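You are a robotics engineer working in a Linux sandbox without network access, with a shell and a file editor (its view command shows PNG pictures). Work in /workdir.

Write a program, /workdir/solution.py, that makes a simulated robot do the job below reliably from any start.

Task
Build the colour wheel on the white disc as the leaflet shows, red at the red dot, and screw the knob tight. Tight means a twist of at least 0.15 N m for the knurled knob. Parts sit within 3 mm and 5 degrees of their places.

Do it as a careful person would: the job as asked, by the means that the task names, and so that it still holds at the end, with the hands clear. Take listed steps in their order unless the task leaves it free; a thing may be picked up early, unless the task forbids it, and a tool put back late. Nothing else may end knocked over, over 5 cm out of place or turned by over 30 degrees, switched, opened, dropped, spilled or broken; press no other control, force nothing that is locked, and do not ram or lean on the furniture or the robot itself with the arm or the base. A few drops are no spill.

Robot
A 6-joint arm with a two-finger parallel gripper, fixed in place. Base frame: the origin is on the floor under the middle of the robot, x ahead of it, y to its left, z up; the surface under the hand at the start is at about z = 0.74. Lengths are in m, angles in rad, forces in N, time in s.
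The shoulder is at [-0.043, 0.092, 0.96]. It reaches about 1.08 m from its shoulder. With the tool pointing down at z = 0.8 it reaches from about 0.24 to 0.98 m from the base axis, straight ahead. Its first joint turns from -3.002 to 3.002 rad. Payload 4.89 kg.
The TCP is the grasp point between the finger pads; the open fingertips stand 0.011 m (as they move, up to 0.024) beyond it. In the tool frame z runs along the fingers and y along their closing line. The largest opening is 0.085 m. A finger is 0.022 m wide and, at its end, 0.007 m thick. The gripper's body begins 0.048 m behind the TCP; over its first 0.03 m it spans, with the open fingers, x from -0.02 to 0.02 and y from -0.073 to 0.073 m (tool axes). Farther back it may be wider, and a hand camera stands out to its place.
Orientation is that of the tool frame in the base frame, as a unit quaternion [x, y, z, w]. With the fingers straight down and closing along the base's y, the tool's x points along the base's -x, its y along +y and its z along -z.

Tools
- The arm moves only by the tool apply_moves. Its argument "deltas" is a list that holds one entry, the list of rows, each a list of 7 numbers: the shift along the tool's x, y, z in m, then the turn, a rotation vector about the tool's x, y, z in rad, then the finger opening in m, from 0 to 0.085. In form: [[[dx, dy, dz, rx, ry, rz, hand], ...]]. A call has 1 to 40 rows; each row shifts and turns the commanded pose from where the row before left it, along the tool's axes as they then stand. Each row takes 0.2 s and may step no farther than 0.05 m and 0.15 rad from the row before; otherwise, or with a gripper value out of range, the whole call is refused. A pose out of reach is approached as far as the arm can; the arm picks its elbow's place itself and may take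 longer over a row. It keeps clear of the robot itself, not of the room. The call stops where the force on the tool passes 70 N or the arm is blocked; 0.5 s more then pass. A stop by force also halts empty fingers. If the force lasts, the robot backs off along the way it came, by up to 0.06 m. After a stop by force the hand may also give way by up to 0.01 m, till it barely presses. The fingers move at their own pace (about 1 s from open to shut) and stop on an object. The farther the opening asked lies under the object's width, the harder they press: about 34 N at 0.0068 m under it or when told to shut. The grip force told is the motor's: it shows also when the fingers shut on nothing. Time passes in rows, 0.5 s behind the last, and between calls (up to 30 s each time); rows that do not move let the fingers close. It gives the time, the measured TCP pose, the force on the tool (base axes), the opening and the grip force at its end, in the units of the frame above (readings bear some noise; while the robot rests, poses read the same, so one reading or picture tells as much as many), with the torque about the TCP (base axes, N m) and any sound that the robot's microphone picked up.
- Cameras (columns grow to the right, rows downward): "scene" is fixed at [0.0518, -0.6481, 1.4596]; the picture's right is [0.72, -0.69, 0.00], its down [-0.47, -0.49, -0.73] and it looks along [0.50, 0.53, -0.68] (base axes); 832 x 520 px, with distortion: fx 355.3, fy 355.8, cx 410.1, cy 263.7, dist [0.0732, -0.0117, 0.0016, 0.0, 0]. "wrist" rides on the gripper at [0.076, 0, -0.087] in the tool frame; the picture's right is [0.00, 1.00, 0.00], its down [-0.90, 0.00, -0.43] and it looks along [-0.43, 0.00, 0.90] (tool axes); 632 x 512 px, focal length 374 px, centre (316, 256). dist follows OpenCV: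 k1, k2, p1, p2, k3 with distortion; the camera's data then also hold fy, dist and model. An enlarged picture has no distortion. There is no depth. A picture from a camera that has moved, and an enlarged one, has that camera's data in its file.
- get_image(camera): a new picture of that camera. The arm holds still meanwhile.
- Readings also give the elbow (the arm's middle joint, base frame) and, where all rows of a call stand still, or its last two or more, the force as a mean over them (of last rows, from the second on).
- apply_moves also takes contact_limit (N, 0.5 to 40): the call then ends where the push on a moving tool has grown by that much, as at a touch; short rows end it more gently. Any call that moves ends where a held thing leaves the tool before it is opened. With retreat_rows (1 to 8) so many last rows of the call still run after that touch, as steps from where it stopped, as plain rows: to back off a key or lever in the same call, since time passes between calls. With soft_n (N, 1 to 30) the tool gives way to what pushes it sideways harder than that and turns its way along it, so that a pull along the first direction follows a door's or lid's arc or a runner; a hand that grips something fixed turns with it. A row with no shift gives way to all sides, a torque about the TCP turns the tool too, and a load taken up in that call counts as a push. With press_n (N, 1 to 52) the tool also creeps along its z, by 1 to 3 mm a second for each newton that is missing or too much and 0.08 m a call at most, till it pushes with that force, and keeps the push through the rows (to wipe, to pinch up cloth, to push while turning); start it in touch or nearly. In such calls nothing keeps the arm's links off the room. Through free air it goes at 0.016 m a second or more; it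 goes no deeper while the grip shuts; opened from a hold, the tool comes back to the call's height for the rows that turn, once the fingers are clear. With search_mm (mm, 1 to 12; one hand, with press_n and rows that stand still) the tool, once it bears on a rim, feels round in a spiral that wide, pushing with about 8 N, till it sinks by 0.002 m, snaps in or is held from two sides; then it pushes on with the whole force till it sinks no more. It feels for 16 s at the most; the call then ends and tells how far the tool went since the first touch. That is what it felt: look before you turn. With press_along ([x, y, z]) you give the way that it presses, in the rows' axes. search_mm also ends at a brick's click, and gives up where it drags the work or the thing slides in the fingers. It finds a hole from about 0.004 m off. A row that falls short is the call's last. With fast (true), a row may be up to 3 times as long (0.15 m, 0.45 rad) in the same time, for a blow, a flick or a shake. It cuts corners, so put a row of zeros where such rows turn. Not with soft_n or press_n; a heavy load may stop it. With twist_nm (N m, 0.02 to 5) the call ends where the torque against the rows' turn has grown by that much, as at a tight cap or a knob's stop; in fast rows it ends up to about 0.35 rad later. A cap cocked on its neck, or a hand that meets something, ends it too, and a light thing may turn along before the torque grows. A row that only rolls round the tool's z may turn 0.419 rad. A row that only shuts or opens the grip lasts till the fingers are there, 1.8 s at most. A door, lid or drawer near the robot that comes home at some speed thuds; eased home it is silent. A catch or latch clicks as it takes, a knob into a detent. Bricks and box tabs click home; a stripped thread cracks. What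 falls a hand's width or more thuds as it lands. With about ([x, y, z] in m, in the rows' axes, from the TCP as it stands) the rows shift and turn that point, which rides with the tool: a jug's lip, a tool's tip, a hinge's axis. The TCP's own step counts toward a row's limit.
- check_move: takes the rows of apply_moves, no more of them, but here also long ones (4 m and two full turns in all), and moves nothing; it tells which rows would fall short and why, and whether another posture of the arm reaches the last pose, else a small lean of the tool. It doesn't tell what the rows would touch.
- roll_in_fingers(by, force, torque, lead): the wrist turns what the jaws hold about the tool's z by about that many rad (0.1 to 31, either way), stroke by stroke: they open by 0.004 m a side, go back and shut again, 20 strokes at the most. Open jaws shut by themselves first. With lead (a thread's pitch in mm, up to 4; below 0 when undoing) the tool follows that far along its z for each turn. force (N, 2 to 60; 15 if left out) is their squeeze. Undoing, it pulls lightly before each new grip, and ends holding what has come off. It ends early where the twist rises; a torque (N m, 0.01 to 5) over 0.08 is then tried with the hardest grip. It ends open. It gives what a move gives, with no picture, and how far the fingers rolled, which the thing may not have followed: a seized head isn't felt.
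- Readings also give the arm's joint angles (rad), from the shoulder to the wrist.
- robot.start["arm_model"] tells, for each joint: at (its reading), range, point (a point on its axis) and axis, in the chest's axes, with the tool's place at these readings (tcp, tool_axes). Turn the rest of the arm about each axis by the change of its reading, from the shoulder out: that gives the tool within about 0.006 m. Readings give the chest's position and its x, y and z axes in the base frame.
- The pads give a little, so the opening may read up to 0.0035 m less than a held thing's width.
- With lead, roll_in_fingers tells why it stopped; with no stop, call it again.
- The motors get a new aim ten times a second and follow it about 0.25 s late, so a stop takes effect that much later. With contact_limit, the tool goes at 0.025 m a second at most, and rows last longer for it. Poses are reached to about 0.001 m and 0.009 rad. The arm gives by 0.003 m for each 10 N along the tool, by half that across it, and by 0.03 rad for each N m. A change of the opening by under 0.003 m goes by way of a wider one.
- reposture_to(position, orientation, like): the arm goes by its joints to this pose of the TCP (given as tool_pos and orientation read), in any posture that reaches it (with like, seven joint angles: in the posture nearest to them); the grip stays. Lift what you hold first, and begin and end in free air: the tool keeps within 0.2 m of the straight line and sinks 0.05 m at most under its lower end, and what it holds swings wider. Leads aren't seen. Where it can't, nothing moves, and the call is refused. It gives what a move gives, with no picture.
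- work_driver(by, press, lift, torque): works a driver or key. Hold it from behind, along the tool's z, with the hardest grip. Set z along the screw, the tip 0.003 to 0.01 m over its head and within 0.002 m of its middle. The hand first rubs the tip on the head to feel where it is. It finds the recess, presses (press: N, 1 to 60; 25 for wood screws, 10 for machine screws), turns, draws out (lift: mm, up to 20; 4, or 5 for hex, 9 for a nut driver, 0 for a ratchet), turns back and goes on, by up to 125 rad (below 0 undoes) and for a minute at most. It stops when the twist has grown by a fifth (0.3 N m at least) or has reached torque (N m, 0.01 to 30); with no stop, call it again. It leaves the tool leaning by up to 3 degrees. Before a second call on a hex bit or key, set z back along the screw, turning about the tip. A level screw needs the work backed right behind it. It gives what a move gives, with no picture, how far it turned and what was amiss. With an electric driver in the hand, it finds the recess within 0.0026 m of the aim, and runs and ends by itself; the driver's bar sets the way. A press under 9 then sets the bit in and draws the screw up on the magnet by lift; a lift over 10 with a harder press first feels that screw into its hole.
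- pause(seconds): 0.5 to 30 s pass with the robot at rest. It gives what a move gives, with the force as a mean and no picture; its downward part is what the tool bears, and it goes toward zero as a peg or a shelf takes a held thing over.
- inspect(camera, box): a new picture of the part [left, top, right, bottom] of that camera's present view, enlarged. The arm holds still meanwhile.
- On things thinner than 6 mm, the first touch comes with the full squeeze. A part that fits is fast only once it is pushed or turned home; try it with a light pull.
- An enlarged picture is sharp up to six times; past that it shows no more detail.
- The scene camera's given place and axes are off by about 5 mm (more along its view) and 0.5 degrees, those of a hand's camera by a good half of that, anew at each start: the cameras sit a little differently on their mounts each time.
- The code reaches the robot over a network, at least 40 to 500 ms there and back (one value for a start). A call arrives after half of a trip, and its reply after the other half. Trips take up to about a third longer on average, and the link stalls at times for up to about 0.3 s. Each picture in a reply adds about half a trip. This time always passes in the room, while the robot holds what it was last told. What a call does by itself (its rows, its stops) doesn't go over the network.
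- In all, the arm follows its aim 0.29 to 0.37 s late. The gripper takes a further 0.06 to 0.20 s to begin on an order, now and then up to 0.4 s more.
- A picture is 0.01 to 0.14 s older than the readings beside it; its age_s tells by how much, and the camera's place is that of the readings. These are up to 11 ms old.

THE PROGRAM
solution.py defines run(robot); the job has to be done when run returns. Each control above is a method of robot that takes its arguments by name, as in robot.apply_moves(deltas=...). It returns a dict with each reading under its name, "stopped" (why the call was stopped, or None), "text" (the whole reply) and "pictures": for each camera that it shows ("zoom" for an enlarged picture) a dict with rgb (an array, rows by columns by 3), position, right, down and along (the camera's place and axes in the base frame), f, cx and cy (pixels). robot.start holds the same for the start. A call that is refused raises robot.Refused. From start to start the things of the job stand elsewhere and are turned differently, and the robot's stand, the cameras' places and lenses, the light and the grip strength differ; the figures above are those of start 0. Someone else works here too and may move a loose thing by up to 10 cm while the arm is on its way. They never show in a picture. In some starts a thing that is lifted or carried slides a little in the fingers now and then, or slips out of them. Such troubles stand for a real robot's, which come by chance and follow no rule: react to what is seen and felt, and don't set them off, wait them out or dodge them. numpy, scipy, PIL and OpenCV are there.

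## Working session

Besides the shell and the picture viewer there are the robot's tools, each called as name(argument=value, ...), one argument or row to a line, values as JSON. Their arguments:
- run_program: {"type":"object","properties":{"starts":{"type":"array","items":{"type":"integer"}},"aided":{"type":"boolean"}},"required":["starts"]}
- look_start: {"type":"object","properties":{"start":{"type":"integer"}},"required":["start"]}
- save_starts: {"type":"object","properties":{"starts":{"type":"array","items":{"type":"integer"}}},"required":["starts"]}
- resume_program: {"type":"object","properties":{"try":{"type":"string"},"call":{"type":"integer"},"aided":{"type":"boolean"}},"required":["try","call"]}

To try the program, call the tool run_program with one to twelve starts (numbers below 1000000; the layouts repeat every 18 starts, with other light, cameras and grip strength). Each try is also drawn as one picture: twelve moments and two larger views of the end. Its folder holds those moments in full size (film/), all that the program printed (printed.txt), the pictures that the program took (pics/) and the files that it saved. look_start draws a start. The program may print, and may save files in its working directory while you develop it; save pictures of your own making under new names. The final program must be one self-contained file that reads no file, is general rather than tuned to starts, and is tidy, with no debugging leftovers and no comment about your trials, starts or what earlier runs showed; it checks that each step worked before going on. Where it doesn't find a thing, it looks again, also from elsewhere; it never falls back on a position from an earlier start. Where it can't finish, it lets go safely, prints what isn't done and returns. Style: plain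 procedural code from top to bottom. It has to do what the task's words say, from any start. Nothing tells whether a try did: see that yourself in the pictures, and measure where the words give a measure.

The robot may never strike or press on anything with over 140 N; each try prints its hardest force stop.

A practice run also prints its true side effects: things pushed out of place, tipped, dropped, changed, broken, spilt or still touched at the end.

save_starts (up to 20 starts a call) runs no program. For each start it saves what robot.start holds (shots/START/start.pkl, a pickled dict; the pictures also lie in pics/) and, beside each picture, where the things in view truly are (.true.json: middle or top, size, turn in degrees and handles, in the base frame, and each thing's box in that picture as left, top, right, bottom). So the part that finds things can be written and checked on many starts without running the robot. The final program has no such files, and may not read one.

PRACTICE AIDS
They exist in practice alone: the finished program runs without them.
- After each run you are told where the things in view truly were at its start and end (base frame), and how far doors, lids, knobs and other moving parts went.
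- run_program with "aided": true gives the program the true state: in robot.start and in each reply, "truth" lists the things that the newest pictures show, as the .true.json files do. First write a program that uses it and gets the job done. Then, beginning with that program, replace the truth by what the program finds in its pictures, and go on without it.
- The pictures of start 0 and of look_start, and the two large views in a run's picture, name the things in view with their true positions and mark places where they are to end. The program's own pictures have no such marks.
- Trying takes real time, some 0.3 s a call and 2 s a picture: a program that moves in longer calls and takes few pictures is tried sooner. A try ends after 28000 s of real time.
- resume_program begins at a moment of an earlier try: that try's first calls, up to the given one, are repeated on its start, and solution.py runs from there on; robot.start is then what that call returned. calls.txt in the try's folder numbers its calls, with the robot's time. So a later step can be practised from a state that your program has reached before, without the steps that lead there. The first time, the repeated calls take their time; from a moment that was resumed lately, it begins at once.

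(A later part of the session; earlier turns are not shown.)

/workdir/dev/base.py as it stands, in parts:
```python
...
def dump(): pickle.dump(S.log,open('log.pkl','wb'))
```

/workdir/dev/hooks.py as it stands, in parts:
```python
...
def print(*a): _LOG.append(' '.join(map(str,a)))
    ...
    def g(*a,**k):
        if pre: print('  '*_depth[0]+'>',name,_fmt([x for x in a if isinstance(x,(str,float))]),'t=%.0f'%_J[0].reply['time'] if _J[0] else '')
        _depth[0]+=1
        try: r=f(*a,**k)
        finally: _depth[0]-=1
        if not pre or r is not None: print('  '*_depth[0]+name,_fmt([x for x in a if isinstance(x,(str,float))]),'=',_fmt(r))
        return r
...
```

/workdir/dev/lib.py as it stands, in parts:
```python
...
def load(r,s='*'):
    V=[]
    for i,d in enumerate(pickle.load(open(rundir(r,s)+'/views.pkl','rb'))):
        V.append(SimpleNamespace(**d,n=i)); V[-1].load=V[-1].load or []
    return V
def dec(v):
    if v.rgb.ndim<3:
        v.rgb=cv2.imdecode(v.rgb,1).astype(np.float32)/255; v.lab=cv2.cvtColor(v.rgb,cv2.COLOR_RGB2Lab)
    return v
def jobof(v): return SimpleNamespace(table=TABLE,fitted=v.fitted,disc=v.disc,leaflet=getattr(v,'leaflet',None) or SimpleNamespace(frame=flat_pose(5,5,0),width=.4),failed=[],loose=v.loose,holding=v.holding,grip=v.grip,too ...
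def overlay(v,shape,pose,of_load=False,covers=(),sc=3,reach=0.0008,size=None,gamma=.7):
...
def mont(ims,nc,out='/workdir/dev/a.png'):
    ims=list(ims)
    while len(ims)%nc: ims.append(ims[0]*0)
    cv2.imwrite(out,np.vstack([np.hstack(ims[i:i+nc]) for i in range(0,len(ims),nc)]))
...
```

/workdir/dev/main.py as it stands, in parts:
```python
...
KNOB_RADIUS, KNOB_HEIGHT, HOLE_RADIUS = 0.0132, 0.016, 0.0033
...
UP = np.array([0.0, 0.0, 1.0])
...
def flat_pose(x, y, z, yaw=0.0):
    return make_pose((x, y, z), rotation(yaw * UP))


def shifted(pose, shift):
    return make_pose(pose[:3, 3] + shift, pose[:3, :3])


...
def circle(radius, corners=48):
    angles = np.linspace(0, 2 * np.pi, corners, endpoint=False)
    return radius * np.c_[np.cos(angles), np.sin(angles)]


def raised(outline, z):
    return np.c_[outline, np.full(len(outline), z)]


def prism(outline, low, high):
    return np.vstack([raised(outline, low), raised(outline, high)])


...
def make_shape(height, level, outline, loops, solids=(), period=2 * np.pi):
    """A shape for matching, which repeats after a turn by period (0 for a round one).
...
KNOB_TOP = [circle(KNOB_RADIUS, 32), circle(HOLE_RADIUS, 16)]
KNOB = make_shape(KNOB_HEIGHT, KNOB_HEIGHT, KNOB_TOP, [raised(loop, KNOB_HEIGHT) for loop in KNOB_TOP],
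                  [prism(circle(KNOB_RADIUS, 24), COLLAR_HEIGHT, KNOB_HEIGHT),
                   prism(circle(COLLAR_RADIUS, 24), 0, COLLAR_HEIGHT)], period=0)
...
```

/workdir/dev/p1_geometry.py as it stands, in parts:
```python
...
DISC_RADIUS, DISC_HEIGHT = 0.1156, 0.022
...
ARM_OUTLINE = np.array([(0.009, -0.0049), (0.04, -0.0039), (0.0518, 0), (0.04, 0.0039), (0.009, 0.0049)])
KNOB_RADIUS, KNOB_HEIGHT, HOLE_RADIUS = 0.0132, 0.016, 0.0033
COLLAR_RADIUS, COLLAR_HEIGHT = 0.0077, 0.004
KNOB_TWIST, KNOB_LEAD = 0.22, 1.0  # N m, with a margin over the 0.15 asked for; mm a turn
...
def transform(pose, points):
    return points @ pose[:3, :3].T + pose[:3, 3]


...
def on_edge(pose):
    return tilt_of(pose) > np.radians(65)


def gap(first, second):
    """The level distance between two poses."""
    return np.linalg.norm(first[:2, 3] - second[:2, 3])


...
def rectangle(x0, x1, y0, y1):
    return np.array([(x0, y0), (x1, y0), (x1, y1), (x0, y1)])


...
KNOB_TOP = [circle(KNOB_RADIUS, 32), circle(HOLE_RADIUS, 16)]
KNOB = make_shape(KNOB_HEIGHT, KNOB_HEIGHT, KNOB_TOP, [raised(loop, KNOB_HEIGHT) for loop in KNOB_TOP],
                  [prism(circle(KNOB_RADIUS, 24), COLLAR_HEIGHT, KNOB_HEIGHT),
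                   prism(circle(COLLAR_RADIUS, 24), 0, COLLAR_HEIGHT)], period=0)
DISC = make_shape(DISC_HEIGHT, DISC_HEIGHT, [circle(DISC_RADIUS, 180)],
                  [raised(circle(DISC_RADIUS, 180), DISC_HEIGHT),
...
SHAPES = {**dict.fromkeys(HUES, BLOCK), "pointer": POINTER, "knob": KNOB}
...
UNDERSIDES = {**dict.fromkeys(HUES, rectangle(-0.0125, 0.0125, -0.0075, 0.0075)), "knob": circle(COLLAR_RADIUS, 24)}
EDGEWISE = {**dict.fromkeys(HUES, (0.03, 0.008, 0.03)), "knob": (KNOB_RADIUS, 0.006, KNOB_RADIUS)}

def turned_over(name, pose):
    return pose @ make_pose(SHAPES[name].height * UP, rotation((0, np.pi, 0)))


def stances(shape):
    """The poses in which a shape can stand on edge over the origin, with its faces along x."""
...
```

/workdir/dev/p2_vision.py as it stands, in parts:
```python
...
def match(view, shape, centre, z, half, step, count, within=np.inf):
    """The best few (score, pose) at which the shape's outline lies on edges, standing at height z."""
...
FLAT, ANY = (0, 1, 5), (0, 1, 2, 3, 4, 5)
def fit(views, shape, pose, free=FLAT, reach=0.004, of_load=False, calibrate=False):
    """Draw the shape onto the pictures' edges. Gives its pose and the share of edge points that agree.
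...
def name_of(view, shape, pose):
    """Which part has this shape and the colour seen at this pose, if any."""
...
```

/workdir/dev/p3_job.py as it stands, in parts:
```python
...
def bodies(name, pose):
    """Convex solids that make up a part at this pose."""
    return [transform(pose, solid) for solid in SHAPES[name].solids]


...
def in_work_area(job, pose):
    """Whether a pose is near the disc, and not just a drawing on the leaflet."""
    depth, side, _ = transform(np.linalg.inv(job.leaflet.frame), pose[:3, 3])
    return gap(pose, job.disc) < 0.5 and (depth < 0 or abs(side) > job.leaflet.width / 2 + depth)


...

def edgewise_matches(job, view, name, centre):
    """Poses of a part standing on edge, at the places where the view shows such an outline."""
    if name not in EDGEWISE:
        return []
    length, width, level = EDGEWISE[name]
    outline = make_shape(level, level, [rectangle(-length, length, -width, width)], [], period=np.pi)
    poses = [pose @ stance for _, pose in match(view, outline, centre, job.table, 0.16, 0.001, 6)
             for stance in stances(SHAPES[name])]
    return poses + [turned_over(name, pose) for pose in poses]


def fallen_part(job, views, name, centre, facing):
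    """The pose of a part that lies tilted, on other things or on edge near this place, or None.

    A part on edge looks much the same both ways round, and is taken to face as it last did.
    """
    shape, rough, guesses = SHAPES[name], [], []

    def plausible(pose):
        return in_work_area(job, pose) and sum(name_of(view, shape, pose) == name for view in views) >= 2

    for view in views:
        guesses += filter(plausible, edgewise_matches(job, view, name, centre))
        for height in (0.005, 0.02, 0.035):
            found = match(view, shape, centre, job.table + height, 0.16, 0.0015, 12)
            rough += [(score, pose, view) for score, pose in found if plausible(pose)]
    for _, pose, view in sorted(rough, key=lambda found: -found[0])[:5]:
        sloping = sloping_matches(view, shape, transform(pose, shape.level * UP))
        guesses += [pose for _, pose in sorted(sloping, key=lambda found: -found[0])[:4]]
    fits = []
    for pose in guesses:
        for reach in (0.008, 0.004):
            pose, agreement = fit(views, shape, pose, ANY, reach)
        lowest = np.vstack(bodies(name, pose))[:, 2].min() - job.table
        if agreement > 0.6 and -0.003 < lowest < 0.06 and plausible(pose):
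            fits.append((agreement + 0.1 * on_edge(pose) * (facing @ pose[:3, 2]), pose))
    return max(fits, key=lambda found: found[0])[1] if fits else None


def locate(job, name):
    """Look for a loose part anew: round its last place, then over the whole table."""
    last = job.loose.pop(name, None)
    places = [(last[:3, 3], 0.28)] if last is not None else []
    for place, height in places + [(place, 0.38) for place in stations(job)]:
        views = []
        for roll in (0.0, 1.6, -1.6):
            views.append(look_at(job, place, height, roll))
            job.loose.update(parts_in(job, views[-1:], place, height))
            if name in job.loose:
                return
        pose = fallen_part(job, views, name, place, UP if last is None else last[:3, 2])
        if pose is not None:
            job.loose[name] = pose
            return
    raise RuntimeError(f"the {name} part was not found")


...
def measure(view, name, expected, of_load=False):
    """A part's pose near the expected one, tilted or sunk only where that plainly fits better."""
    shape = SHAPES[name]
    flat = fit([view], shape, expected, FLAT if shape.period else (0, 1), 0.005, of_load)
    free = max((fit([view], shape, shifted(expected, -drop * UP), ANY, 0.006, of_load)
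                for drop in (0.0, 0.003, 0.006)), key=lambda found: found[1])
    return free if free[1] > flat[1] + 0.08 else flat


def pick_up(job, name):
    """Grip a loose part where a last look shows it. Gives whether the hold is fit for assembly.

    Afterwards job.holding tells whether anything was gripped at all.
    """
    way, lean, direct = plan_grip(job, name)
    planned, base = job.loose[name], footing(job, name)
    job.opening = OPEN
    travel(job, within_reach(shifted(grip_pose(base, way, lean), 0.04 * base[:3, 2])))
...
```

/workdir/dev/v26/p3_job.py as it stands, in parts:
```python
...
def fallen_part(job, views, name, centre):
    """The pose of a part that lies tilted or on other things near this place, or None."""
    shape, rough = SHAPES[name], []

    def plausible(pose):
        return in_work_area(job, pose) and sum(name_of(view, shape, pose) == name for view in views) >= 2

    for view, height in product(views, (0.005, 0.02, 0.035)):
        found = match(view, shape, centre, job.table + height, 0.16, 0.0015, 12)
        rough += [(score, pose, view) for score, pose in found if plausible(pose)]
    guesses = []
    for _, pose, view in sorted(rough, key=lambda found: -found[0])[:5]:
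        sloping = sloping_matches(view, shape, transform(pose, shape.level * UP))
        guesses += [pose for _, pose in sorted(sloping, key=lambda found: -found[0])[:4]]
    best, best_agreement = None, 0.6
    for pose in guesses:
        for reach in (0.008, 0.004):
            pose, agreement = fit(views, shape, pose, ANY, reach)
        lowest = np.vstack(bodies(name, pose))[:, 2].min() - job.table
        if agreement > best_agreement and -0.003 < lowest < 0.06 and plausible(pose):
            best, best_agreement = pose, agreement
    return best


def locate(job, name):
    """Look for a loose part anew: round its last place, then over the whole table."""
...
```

```bash
cd /workdir; grep "measure knob" runs/027_start0/log.txt runs/023_start20/log.txt | cut -c6-170; cat > dev/t11.py <<'E'
exec(open('/workdir/dev/lib.py').read())
import re
items=[]
for d in sorted(glob.glob('/workdir/runs/02[237]_start*')):
    V=load(int(d.split('/')[-1][:3]),d.split('start')[1]); seen=set()
    for l in open(d+'/log.txt'):
        m=re.match(r'\s*measure knob V(\d+)',l)
        if m:
            v=V[int(m[1])]
            if v.holding: P=v.tool@v.grip
            else: P=flat_pose(*[t for t in v.truth if 'knob' in t['name']][0]['centre'][:2],.7399)
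            if bool(v.holding) not in seen: items.append((dec(v),P,bool(v.holding))); seen.add(bool(v.holding))
pickle.dump(items,open('/workdir/dev/knobs.pkl','wb'))
E
python3 dev/t11.py; cat > dev/t12.py <<'E'
exec(open('/workdir/dev/lib.py').read())
items=pickle.load(open('/workdir/dev/knobs.pkl','rb'))
for R,Rs,ch,col in ((.0132,.0132,.0035,0),(.0132,.0132,.004,1),(.0132,.0132,.0055,1),(.0132,.0132,.0055,0),(.0132,.0137,.0055,1),(.0135,.0135,.0055,1)):
    K=make_shape(.016,.016,KNOB_TOP,[raised(circle(R,32),.016),raised(circle(HOLE_RADIUS,16),.016)],[prism(circle(Rs,24),ch,.016)]+[prism(circle(.0077,24),0,ch)]*col,period=0)
    for ol in (False,True):
        out=[]
        for v,P,o in items:
            if o!=ol: continue
            f=fit([v],K,P,(0,1),.005,ol); g=max((fit([v],K,shifted(P,-d*UP),ANY,.006,ol) for d in (0,.003,.006)),key=lambda x:x[1])
            out.append('%d/%d'%(f[1]*100,(g[1]-f[1])*100))
        print(R,Rs,ch,col,'held' if ol else 'lying',' '.join(out))
mont([overlay(v,KNOB,fit([v],KNOB,P,(0,1),.005,o)[0],of_load=o,sc=2.5,size=(300,300)) for v,P,o in items][:18],6)
E
python3 dev/t12.py
```

```text
027_start0/log.txt:  measure knob V48 <612.7 235.7 748.4 y-0.7 t5.6> d [-5.4 -2.4  8.5] [-3.5  4.5 -0.6] ag 0.80
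027_start0/log.txt:  measure knob V49 <612.5 235.8 748.4 y-0.7 t5.6> d [-0.1  0.1 -0. ] [ 0.  0. -0.] ag 0.78
027_start0/log.txt:  measure knob V51 <621.0 242.5 739.9 y0.0 t0.0> d [0.2 0.  0. ] [0. 0. 0.] ag 0.77
023_start20/log.txt:    measure knob V38 <449.2 232.5 741.2 y26.5 t0.0> d [-0.5  0.   1.4] [ 0.  -0.  26.5] ag 0.96
023_start20/log.txt:    measure knob V39 <449.4 232.3 741.2 y26.5 t0.0> d [ 0.  -0.2  0. ] [-0.  0. -0.] ag 0.88
023_start20/log.txt:    measure knob V40 <644.9 398.1 818.2 y19.7 t0.3> d [-0.5  0.5 -0. ] [ 0. -0. -0.] ag 0.90
0.0132 0.0132 0.0035 0 lying 89/-2 91/1 87/6 90/0 82/3 93/-1 82/1 87/1 89/1 73/7 84/1
0.0132 0.0132 0.0035 0 held 90/2 89/0 89/2 89/0 88/0 93/-2 86/-2 88/2 89/4
0.0132 0.0132 0.004 1 lying 87/-4 89/1 89/7 90/1 82/3 91/-2 82/2 86/1 90/-1 71/8 84/-1
0.0132 0.0132 0.004 1 held 90/2 91/0 90/2 88/-2 91/-3 95/-5 80/6 92/-3 89/0
0.0132 0.0132 0.0055 1 lying 88/0 87/1 85/3 83/3 80/4 87/5 82/2 81/1 87/3 70/18 85/0
0.0132 0.0132 0.0055 1 held 86/3 80/11 86/10 77/12 82/6 86/-1 77/10 86/6 81/-3
0.0132 0.0132 0.0055 0 lying 88/0 87/1 85/3 83/3 80/4 87/5 82/2 81/1 87/3 70/18 85/0
0.0132 0.0132 0.0055 0 held 86/3 80/11 86/10 77/12 82/6 86/-1 77/10 86/6 81/-3
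0.0132 0.0137 0.0055 1 lying 87/5 86/0 83/4 80/8 88/1 76/7 86/2 73/6 87/2 78/6 76/-4
0.0132 0.0137 0.0055 1 held 86/4 89/2 91/3 87/2 86/5 87/6 88/2 85/9 92/-1
0.0135 0.0135 0.0055 1 lying 83/-1 81/9 80/9 76/10 85/2 71/23 77/4 71/11 87/-1 73/12 71/7
0.0135 0.0135 0.0055 1 held 84/10 80/7 80/12 77/14 81/12 75/14 81/6 83/-8 82/-12
```

View /workdir/dev/a.png

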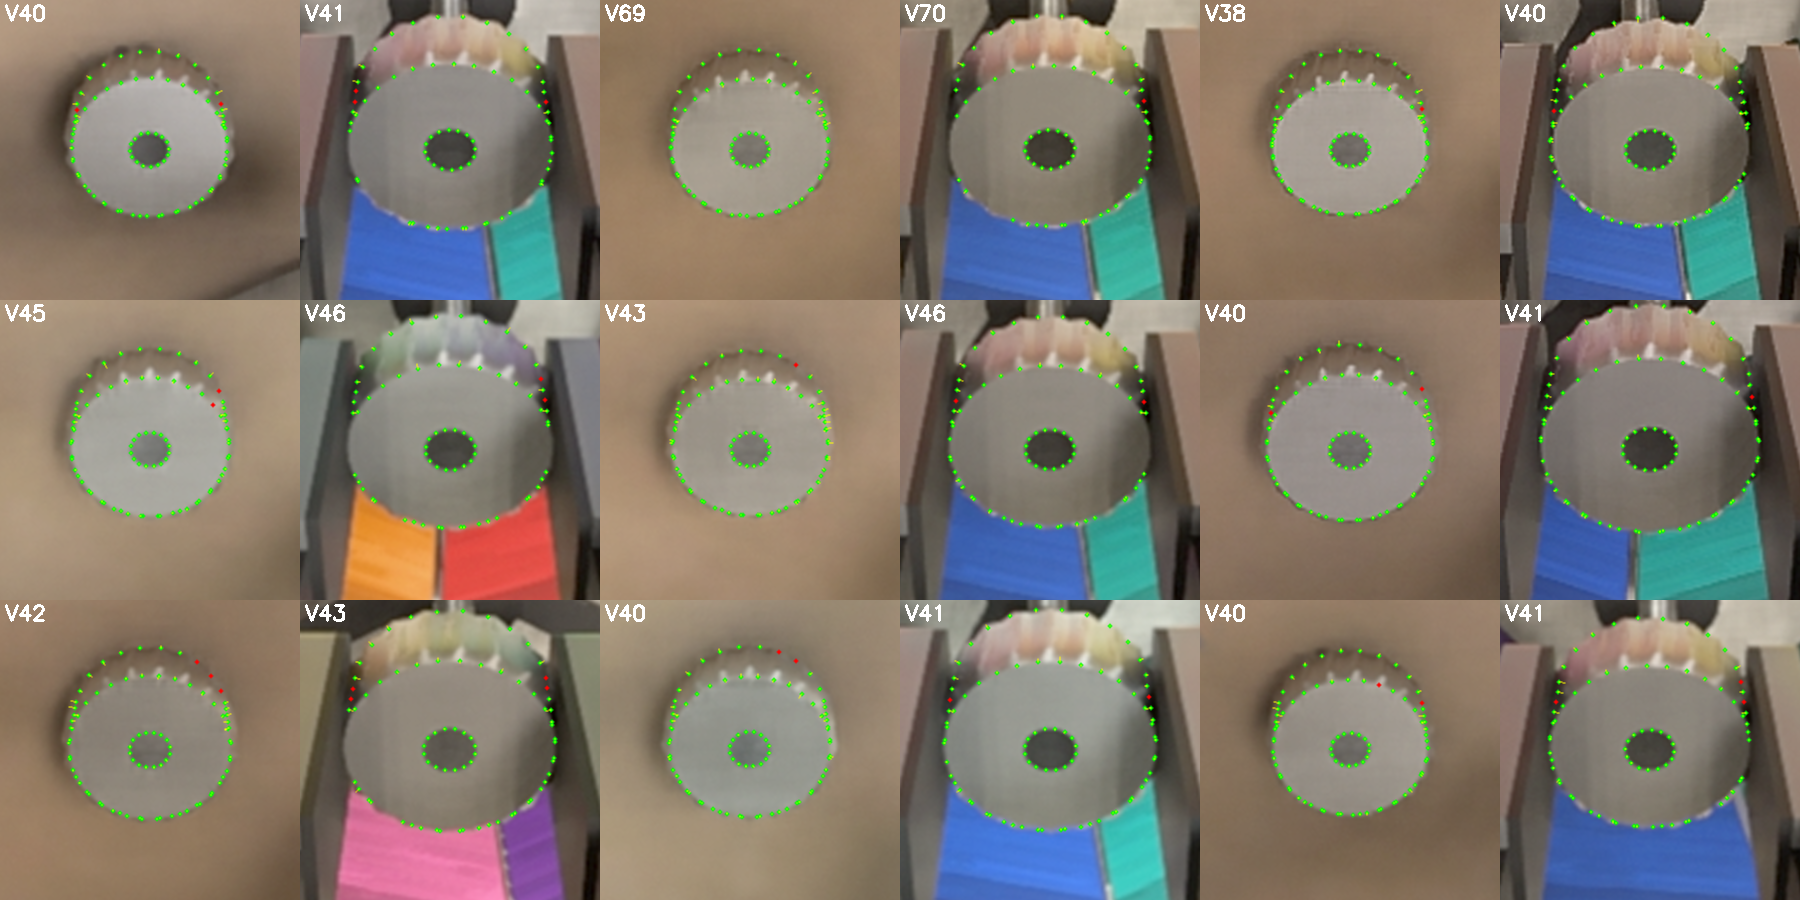

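```bash
cd /workdir; cat > dev/ed.py <<'E'
def sub(s,a,b):
    assert s.count(a)==1,(s.count(a),a); return s.replace(a,b)
def between(s,a,b,new):
    i=s.index(a); j=s.index(b,i); return s[:i]+new+s[j:]
P1,P2,P3='/workdir/dev/p1_geometry.py','/workdir/dev/p2_vision.py','/workdir/dev/p3_job.py'
E
python3 - <<'E'
exec(open('dev/ed.py').read())
s=open(P1).read()
s=sub(s,"KNOB_RADIUS, KNOB_HEIGHT, HOLE_RADIUS = 0.0132, 0.016, 0.0033\nCOLLAR_RADIUS, COLLAR_HEIGHT = 0.0077, 0.004",
"KNOB_RADIUS, KNURL_RADIUS, KNOB_HEIGHT, HOLE_RADIUS = 0.0132, 0.0137, 0.016, 0.0033\nCOLLAR_RADIUS, COLLAR_HEIGHT = 0.0077, 0.005")
s=between(s,"KNOB = make_shape(","DISC = make_shape",'''KNURL = np.vstack([raised(circle(KNURL_RADIUS, 24), COLLAR_HEIGHT), raised(circle(KNOB_RADIUS, 24), KNOB_HEIGHT)])
KNOB = make_shape(KNOB_HEIGHT, KNOB_HEIGHT, KNOB_TOP, [raised(loop, KNOB_HEIGHT) for loop in KNOB_TOP],
                  [KNURL, prism(circle(COLLAR_RADIUS, 24), 0, COLLAR_HEIGHT)], period=0)
''')
s=sub(s,'"knob": (KNOB_RADIUS, 0.006, KNOB_RADIUS)}','"knob": (0.0125, 0.0055, 0.018)}')
open(P1,'w').write(s)
s=open(P3).read()
s=between(s,"def edgewise_matches(","    for _, pose, view in sorted(rough",'''def edgewise_matches(job, view, name, centre):
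    """Poses of a part standing on edge, where the view shows such an outline among the known things."""
    if name not in EDGEWISE:
        return []
    length, width, level = EDGEWISE[name]
    outline = make_shape(level, level, [rectangle(-length, length, -width, width)], [], period=np.pi)
    known = [solid for other, pose in job.loose.items() for solid in bodies(other, pose)]
    known.append(transform(job.disc, prism(circle(DISC_RADIUS), 0, DISC_HEIGHT)))
    found = match(SimpleNamespace(**{**vars(view), "load": known}), outline, centre, job.table, 0.16, 0.001, 8)
    poses = [pose @ stance for score, pose in found if score > 0.25 for stance in stances(SHAPES[name])]
    return poses + [turned_over(name, pose) for pose in poses]


def fallen_part(job, views, name, centre, facing):
    """The pose of a part that lies tilted, on other things or on edge near this place, or None.

    A part on edge looks much the same both ways round, and is taken to face about as it last did.
    """
    shape, rough, guesses = SHAPES[name], [], []

    def plausible(pose):
        return (in_work_area(job, pose) and (facing @ pose[:3, 2] > -0.5 or not on_edge(pose))
                and sum(name_of(view, shape, pose) == name for view in views) >= 2)

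    for view in views:
        guesses += filter(plausible, edgewise_matches(job, view, name, centre))
        for height in (0.005, 0.02, 0.035):
            found = match(view, shape, centre, job.table + height, 0.16, 0.0015, 12)
            rough += [(score, pose, view) for score, pose in found if plausible(pose)]
''')
s=between(s,"    fits = []\n","def locate(",'''    best, best_agreement = None, 0.6
    for pose in guesses:
        for reach in (0.008, 0.004):
            pose, agreement = fit(views, shape, pose, ANY, reach)
        lowest = np.vstack(bodies(name, pose))[:, 2].min() - job.table
        if agreement > best_agreement and -0.003 < lowest < 0.06 and plausible(pose):
            best, best_agreement = pose, agreement
    return best


''')
s=between(s,"    shape = SHAPES[name]\n    flat = fit([view]","def pick_up(",'''    shape = SHAPES[name]
    spin = () if shape is KNOB else (5,)
    flat = fit([view], shape, expected, (0, 1, *spin), 0.005, of_load)
    free = max((fit([view], shape, shifted(expected, -drop * UP), (0, 1, 2, 3, 4, *spin), 0.006, of_load)
                for drop in (0.0, 0.003, 0.006)), key=lambda found: found[1])
    return free if free[1] > flat[1] + (0.15 if shape is KNOB else 0.08) else flat


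''')
open(P3,'w').write(s)
E
sh dev/b.sh; cat > dev/t8.py <<'E'
exec(open('/workdir/dev/lib.py').read())
items=pickle.load(open('/workdir/dev/knobs.pkl','rb'))
for ol in (False,True):
    out=[]
    for v,P,o in items:
        if o!=ol: continue
        f=fit([v],KNOB,P,(0,1),.005,ol); g=max((fit([v],KNOB,shifted(P,-d*UP),ANY[:5],.006,ol) for d in (0,.003,.006)),key=lambda x:x[1])
        out.append('%d/%d'%(f[1]*100,(g[1]-f[1])*100))
    print('held' if ol else 'lying',' '.join(out))
V=load(27,12); vs=[dec(v) for v in V[45:48]]; c=np.array([.624,.601,.7535]); j=jobof(vs[2]); j.loose.pop('knob',None)
for v in vs: print([round(gap(p,flat_pose(*c))*1000) for p in edgewise_matches(j,v,'knob',c)][:8],[name_of(v,KNOB,p) for p in edgewise_matches(j,v,'knob',c) if gap(p,flat_pose(*c))<.014])
_f=fit; A=[]
def fit(*a,**k):
    r=_f(*a,**k)
    if a[4]==.004: A.append((round(r[1],2),round(gap(r[0],flat_pose(*c))*1000),round(r[0][0,2],1),round(r[0][2,2],1)))
    return r
t=time.time(); p=fallen_part(j,vs,'knob',c,UP); print(p,time.time()-t,sorted(A)[::-1][:12])
E
python3 dev/t8.py
```

```text
lying 93/-1 88/5 88/1 90/0 87/2 93/-5 87/-2 83/-2 92/0 73/4 80/1
held 95/0 93/1 94/1 90/-3 94/-1 92/1 92/-1 92/-1 94/0
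[102, 102, 9, 117, 114, 150, 146, 118] ['knob', 'knob']
[101, 145, 118, 101, 112, 155, 9, 149] ['knob', 'knob']
[13, 147, 159, 118, 153, 128, 6, 98] ['knob', None, 'knob']
[[-0.40860855  0.26021085 -0.87483105  0.63094409]
 [-0.74527486  0.45819181  0.48438172  0.5969764 ]
 [ 0.5268818   0.8499121   0.00670752  0.7535769 ]
 [ 0.          0.          0.          1.        ]] 30.604973316192627 [(0.68, 8, np.float64(-0.9), np.float64(0.0)), (0.44, 163, np.float64(-0.8), np.float64(-0.6)), (0.44, 11, np.float64(0.9), np.float64(0.2)), (0.43, 134, np.float64(-1.0), np.float64(0.0)), (0.42, 11, np.float64(0.8), np.float64(0.2)), (0.41, 11, np.float64(0.8), np.float64(0.2)), (0.38, 134, np.float64(-1.0), np.float64(0.0)), (0.38, 117, np.float64(1.0), np.float64(-0.0)), (0.37, 117, np.float64(1.0), np.float64(-0.0)), (0.37, 8, np.float64(0.2), np.float64(0.7)), (0.36, 130, np.float64(-0.0), np.float64(0.0)), (0.36, 125, np.float64(0.0), np.float64(-0.3))]
```

```bash
cd /workdir && ls dev && cat dev/b.sh && wc -l dev/p1_geometry.py dev/p2_vision.py dev/p3_job.py && ls runs | tail -12
```

```text
a.png
an.py
b.sh
base.py
cal1.py
drop.py
ed.py
end.py
ev.sh
g.py
hooks.py
knobs.pkl
lib.py
m0.png
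m1.png
m2.png
main.py
main_019.py
mm.py
mont.py
p1_geometry.py
p2_vision.py
p3_job.py
rect.py
rows.pkl
sl.sh
t1.py
t10.py
t11.py
t12.py
t2.py
t3.py
t4.py
t5.py
t6.py
t7.py
t8.py
t9.py
t_mask.py
t_match.py
tumble.py
v26
x1.npy
cd /workdir; cat dev/p1_geometry.py dev/p2_vision.py dev/p3_job.py > dev/main.py; cat dev/main.py dev/hooks.py > solution.py; python3 -c "import ast;ast.parse(open('solution.py').read())"; python3 -m pyflakes dev/main.py 2>/dev/null
  183 dev/p1_geometry.py
  292 dev/p2_vision.py
  740 dev/p3_job.py
 1215 total
023_start23
023_start24
023_start25
023_start26
024_start19
025_start19
026_start15
026_start19
026_start22
026_start24
027_start0
027_start12
```

```bash
cd /workdir && cat dev/p1_geometry.py
```

```text
"""Build the colour wheel: eight blocks on the disc's pegs, then the pointer, then the knob.

Parts are found by matching their outlines in the pictures and are named by their colour.
Lengths are in m and angles in rad. Poses are 4 x 4 matrices in the base frame; a part's own
origin is the middle of its underside.
"""
from itertools import product
from types import SimpleNamespace

import cv2
import numpy as np
from scipy.ndimage import map_coordinates, maximum_filter1d
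from scipy.optimize import least_squares
from scipy.spatial.transform import Rotation

# ---------------------------------------------------------------- the job

# The leaflet's order, clockwise from the red dot as seen from above, with each hue in degrees.
HUES = {"red": 1, "orange": 26, "yellow": 55, "green": 110,
        "teal": 173, "blue": 222, "purple": 271, "pink": 330}
PARTS = [*HUES, "pointer", "knob"]

TABLE = 0.74
DISC_RADIUS, DISC_HEIGHT = 0.1156, 0.022
DOT_OUT, DOT_RADIUS = 0.104, 0.0079
PEG_OUT, PEG_HEIGHT = 0.066, 0.0095
BOSS_RADIUS, BOSS_TOP, STUD_TOP = 0.0107, 0.0394, 0.066
BLOCK_WIDTH, BLOCK_HEIGHT, BEVEL = 0.052, 0.016, 0.0004
BLOCK_OUTLINE = np.array([(-0.0374, 0.026), (-0.0158, -0.026), (0.0158, -0.026), (0.0374, 0.026)])
HUB_RADIUS, HUB_HEIGHT, ARM_HEIGHT = 0.011, 0.014, 0.0025
ARM_OUTLINE = np.array([(0.009, -0.0049), (0.04, -0.0039), (0.0518, 0), (0.04, 0.0039), (0.009, 0.0049)])
KNOB_RADIUS, KNURL_RADIUS, KNOB_HEIGHT, HOLE_RADIUS = 0.0132, 0.0137, 0.016, 0.0033
COLLAR_RADIUS, COLLAR_HEIGHT = 0.0077, 0.005
KNOB_TWIST, KNOB_LEAD = 0.22, 1.0  # N m, with a margin over the 0.15 asked for; mm a turn

UP = np.array([0.0, 0.0, 1.0])


# ---------------------------------------------------------------- geometry

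def wrap(angle, period=2 * np.pi):
    return (angle + period / 2) % period - period / 2


def heading(angle):
    return np.array([np.cos(angle), np.sin(angle), 0.0])


def rotation(vector):
    return Rotation.from_rotvec(vector).as_matrix()


def angle_between(first, second):
    return np.arccos(np.clip(first @ second, -1.0, 1.0))


def swing(start, end):
    """The rotation vector that takes one direction to another."""
    return np.cross(start, end) / np.sinc(angle_between(start, end) / np.pi)


def make_pose(position, turn):
    pose = np.eye(4)
    pose[:3, :3], pose[:3, 3] = turn, position
    return pose


def flat_pose(x, y, z, yaw=0.0):
    return make_pose((x, y, z), rotation(yaw * UP))


def shifted(pose, shift):
    return make_pose(pose[:3, 3] + shift, pose[:3, :3])


def transform(pose, points):
    return points @ pose[:3, :3].T + pose[:3, 3]


def yaw_of(pose):
    return np.arctan2(pose[1, 0], pose[0, 0])


def tilt_of(pose):
    """How far a pose's z is from upright, whether it points up or down."""
    return np.arccos(min(1.0, abs(pose[2, 2])))


def on_edge(pose):
    return tilt_of(pose) > np.radians(65)


def gap(first, second):
    """The level distance between two poses."""
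    return np.linalg.norm(first[:2, 3] - second[:2, 3])


def circle(radius, corners=48):
    angles = np.linspace(0, 2 * np.pi, corners, endpoint=False)
    return radius * np.c_[np.cos(angles), np.sin(angles)]


def raised(outline, z):
    return np.c_[outline, np.full(len(outline), z)]


def prism(outline, low, high):
    return np.vstack([raised(outline, low), raised(outline, high)])


def rectangle(x0, x1, y0, y1):
    return np.array([(x0, y0), (x1, y0), (x1, y1), (x0, y1)])


def points_along(loop, spacing):
    """Evenly spread points on a closed polygon, and its direction at each."""
    points, directions = [], []
    for start, end in zip(loop, np.roll(loop, -1, axis=0)):
        length = np.linalg.norm(end - start)
        count = max(1, round(length / spacing))
        points += [start + (end - start) * (i + 0.5) / count for i in range(count)]
        directions += [(end - start) / length] * count
    return np.array(points), np.array(directions)


# ---------------------------------------------------------------- the parts' shapes

def make_shape(height, level, outline, loops, solids=(), period=2 * np.pi):
    """A shape for matching, which repeats after a turn by period (0 for a round one).

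    The first search uses the polygons of the outline, all at one level. The close fit uses the
    loops, which are edges in plain view, and the silhouette of the convex solids.
    """
    return SimpleNamespace(height=height, level=level, outline=[raised(polygon, level) for polygon in outline],
                           loops=list(loops), solids=list(solids), period=period)


def seat_in_disc(name):
    """Where a part belongs, in the frame of the disc, whose x points at the red dot."""
    if name == "pointer":
        return flat_pose(0, 0, BOSS_TOP)
    if name == "knob":
        return flat_pose(0, 0, BOSS_TOP + HUB_HEIGHT)
    angle = -PARTS.index(name) * np.pi / 4
    return flat_pose(*PEG_OUT * heading(angle)[:2], DISC_HEIGHT, angle - np.pi / 2)


ARMS = [ARM_OUTLINE @ rotation(k * 2 * np.pi / 3 * UP)[:2, :2] for k in range(3)]
BLOCK = make_shape(BLOCK_HEIGHT, BLOCK_HEIGHT, [BLOCK_OUTLINE], [raised(BLOCK_OUTLINE, BLOCK_HEIGHT - BEVEL)],
                   [prism(BLOCK_OUTLINE, BEVEL, BLOCK_HEIGHT - BEVEL)])
POINTER = make_shape(HUB_HEIGHT, ARM_HEIGHT, ARMS, [raised(circle(HOLE_RADIUS, 12), HUB_HEIGHT)],
                     [prism(circle(HUB_RADIUS, 24), 0, HUB_HEIGHT)] + [prism(arm, 0, ARM_HEIGHT) for arm in ARMS],
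                     period=2 * np.pi / 3)
KNOB_TOP = [circle(KNOB_RADIUS, 32), circle(HOLE_RADIUS, 16)]
KNURL = np.vstack([raised(circle(KNURL_RADIUS, 24), COLLAR_HEIGHT), raised(circle(KNOB_RADIUS, 24), KNOB_HEIGHT)])
KNOB = make_shape(KNOB_HEIGHT, KNOB_HEIGHT, KNOB_TOP, [raised(loop, KNOB_HEIGHT) for loop in KNOB_TOP],
                  [KNURL, prism(circle(COLLAR_RADIUS, 24), 0, COLLAR_HEIGHT)], period=0)
DISC = make_shape(DISC_HEIGHT, DISC_HEIGHT, [circle(DISC_RADIUS, 180)],
                  [raised(circle(DISC_RADIUS, 180), DISC_HEIGHT),
                   raised(circle(DOT_RADIUS, 24) + [DOT_OUT, 0], DISC_HEIGHT)], period=0)
PEG = np.vstack([prism(rectangle(-0.0119, 0.0119, -0.0069, 0.0069), 0, PEG_HEIGHT - 0.003),
                 raised(rectangle(-0.0089, 0.0089, -0.0039, 0.0039), PEG_HEIGHT)])
BOSS = prism(circle(BOSS_RADIUS, 24), DISC_HEIGHT, BOSS_TOP)
SHAPES = {**dict.fromkeys(HUES, BLOCK), "pointer": POINTER, "knob": KNOB}

# What a part shows when it lies upside down, and about what it covers when it stands on edge.
UNDERSIDES = {**dict.fromkeys(HUES, rectangle(-0.0125, 0.0125, -0.0075, 0.0075)), "knob": circle(COLLAR_RADIUS, 24)}
EDGEWISE = {**dict.fromkeys(HUES, (0.03, 0.008, 0.03)), "knob": (0.0125, 0.0055, 0.018)}


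def turned_over(name, pose):
    return pose @ make_pose(SHAPES[name].height * UP, rotation((0, np.pi, 0)))


def stances(shape):
    """The poses in which a shape can stand on edge over the origin, with its faces along x."""
    corners = shape.outline[0] * [1, 1, 0]
    poses = []
    for start, end in list(zip(corners, np.roll(corners, -1, axis=0)))[:None if shape.period else 1]:
        along = (end - start) / np.linalg.norm(end - start)
        inward = np.cross(UP, along)
        poses.append(make_pose((0, shape.height / 2, -start @ inward), [along, -UP, inward]))
    return poses
```

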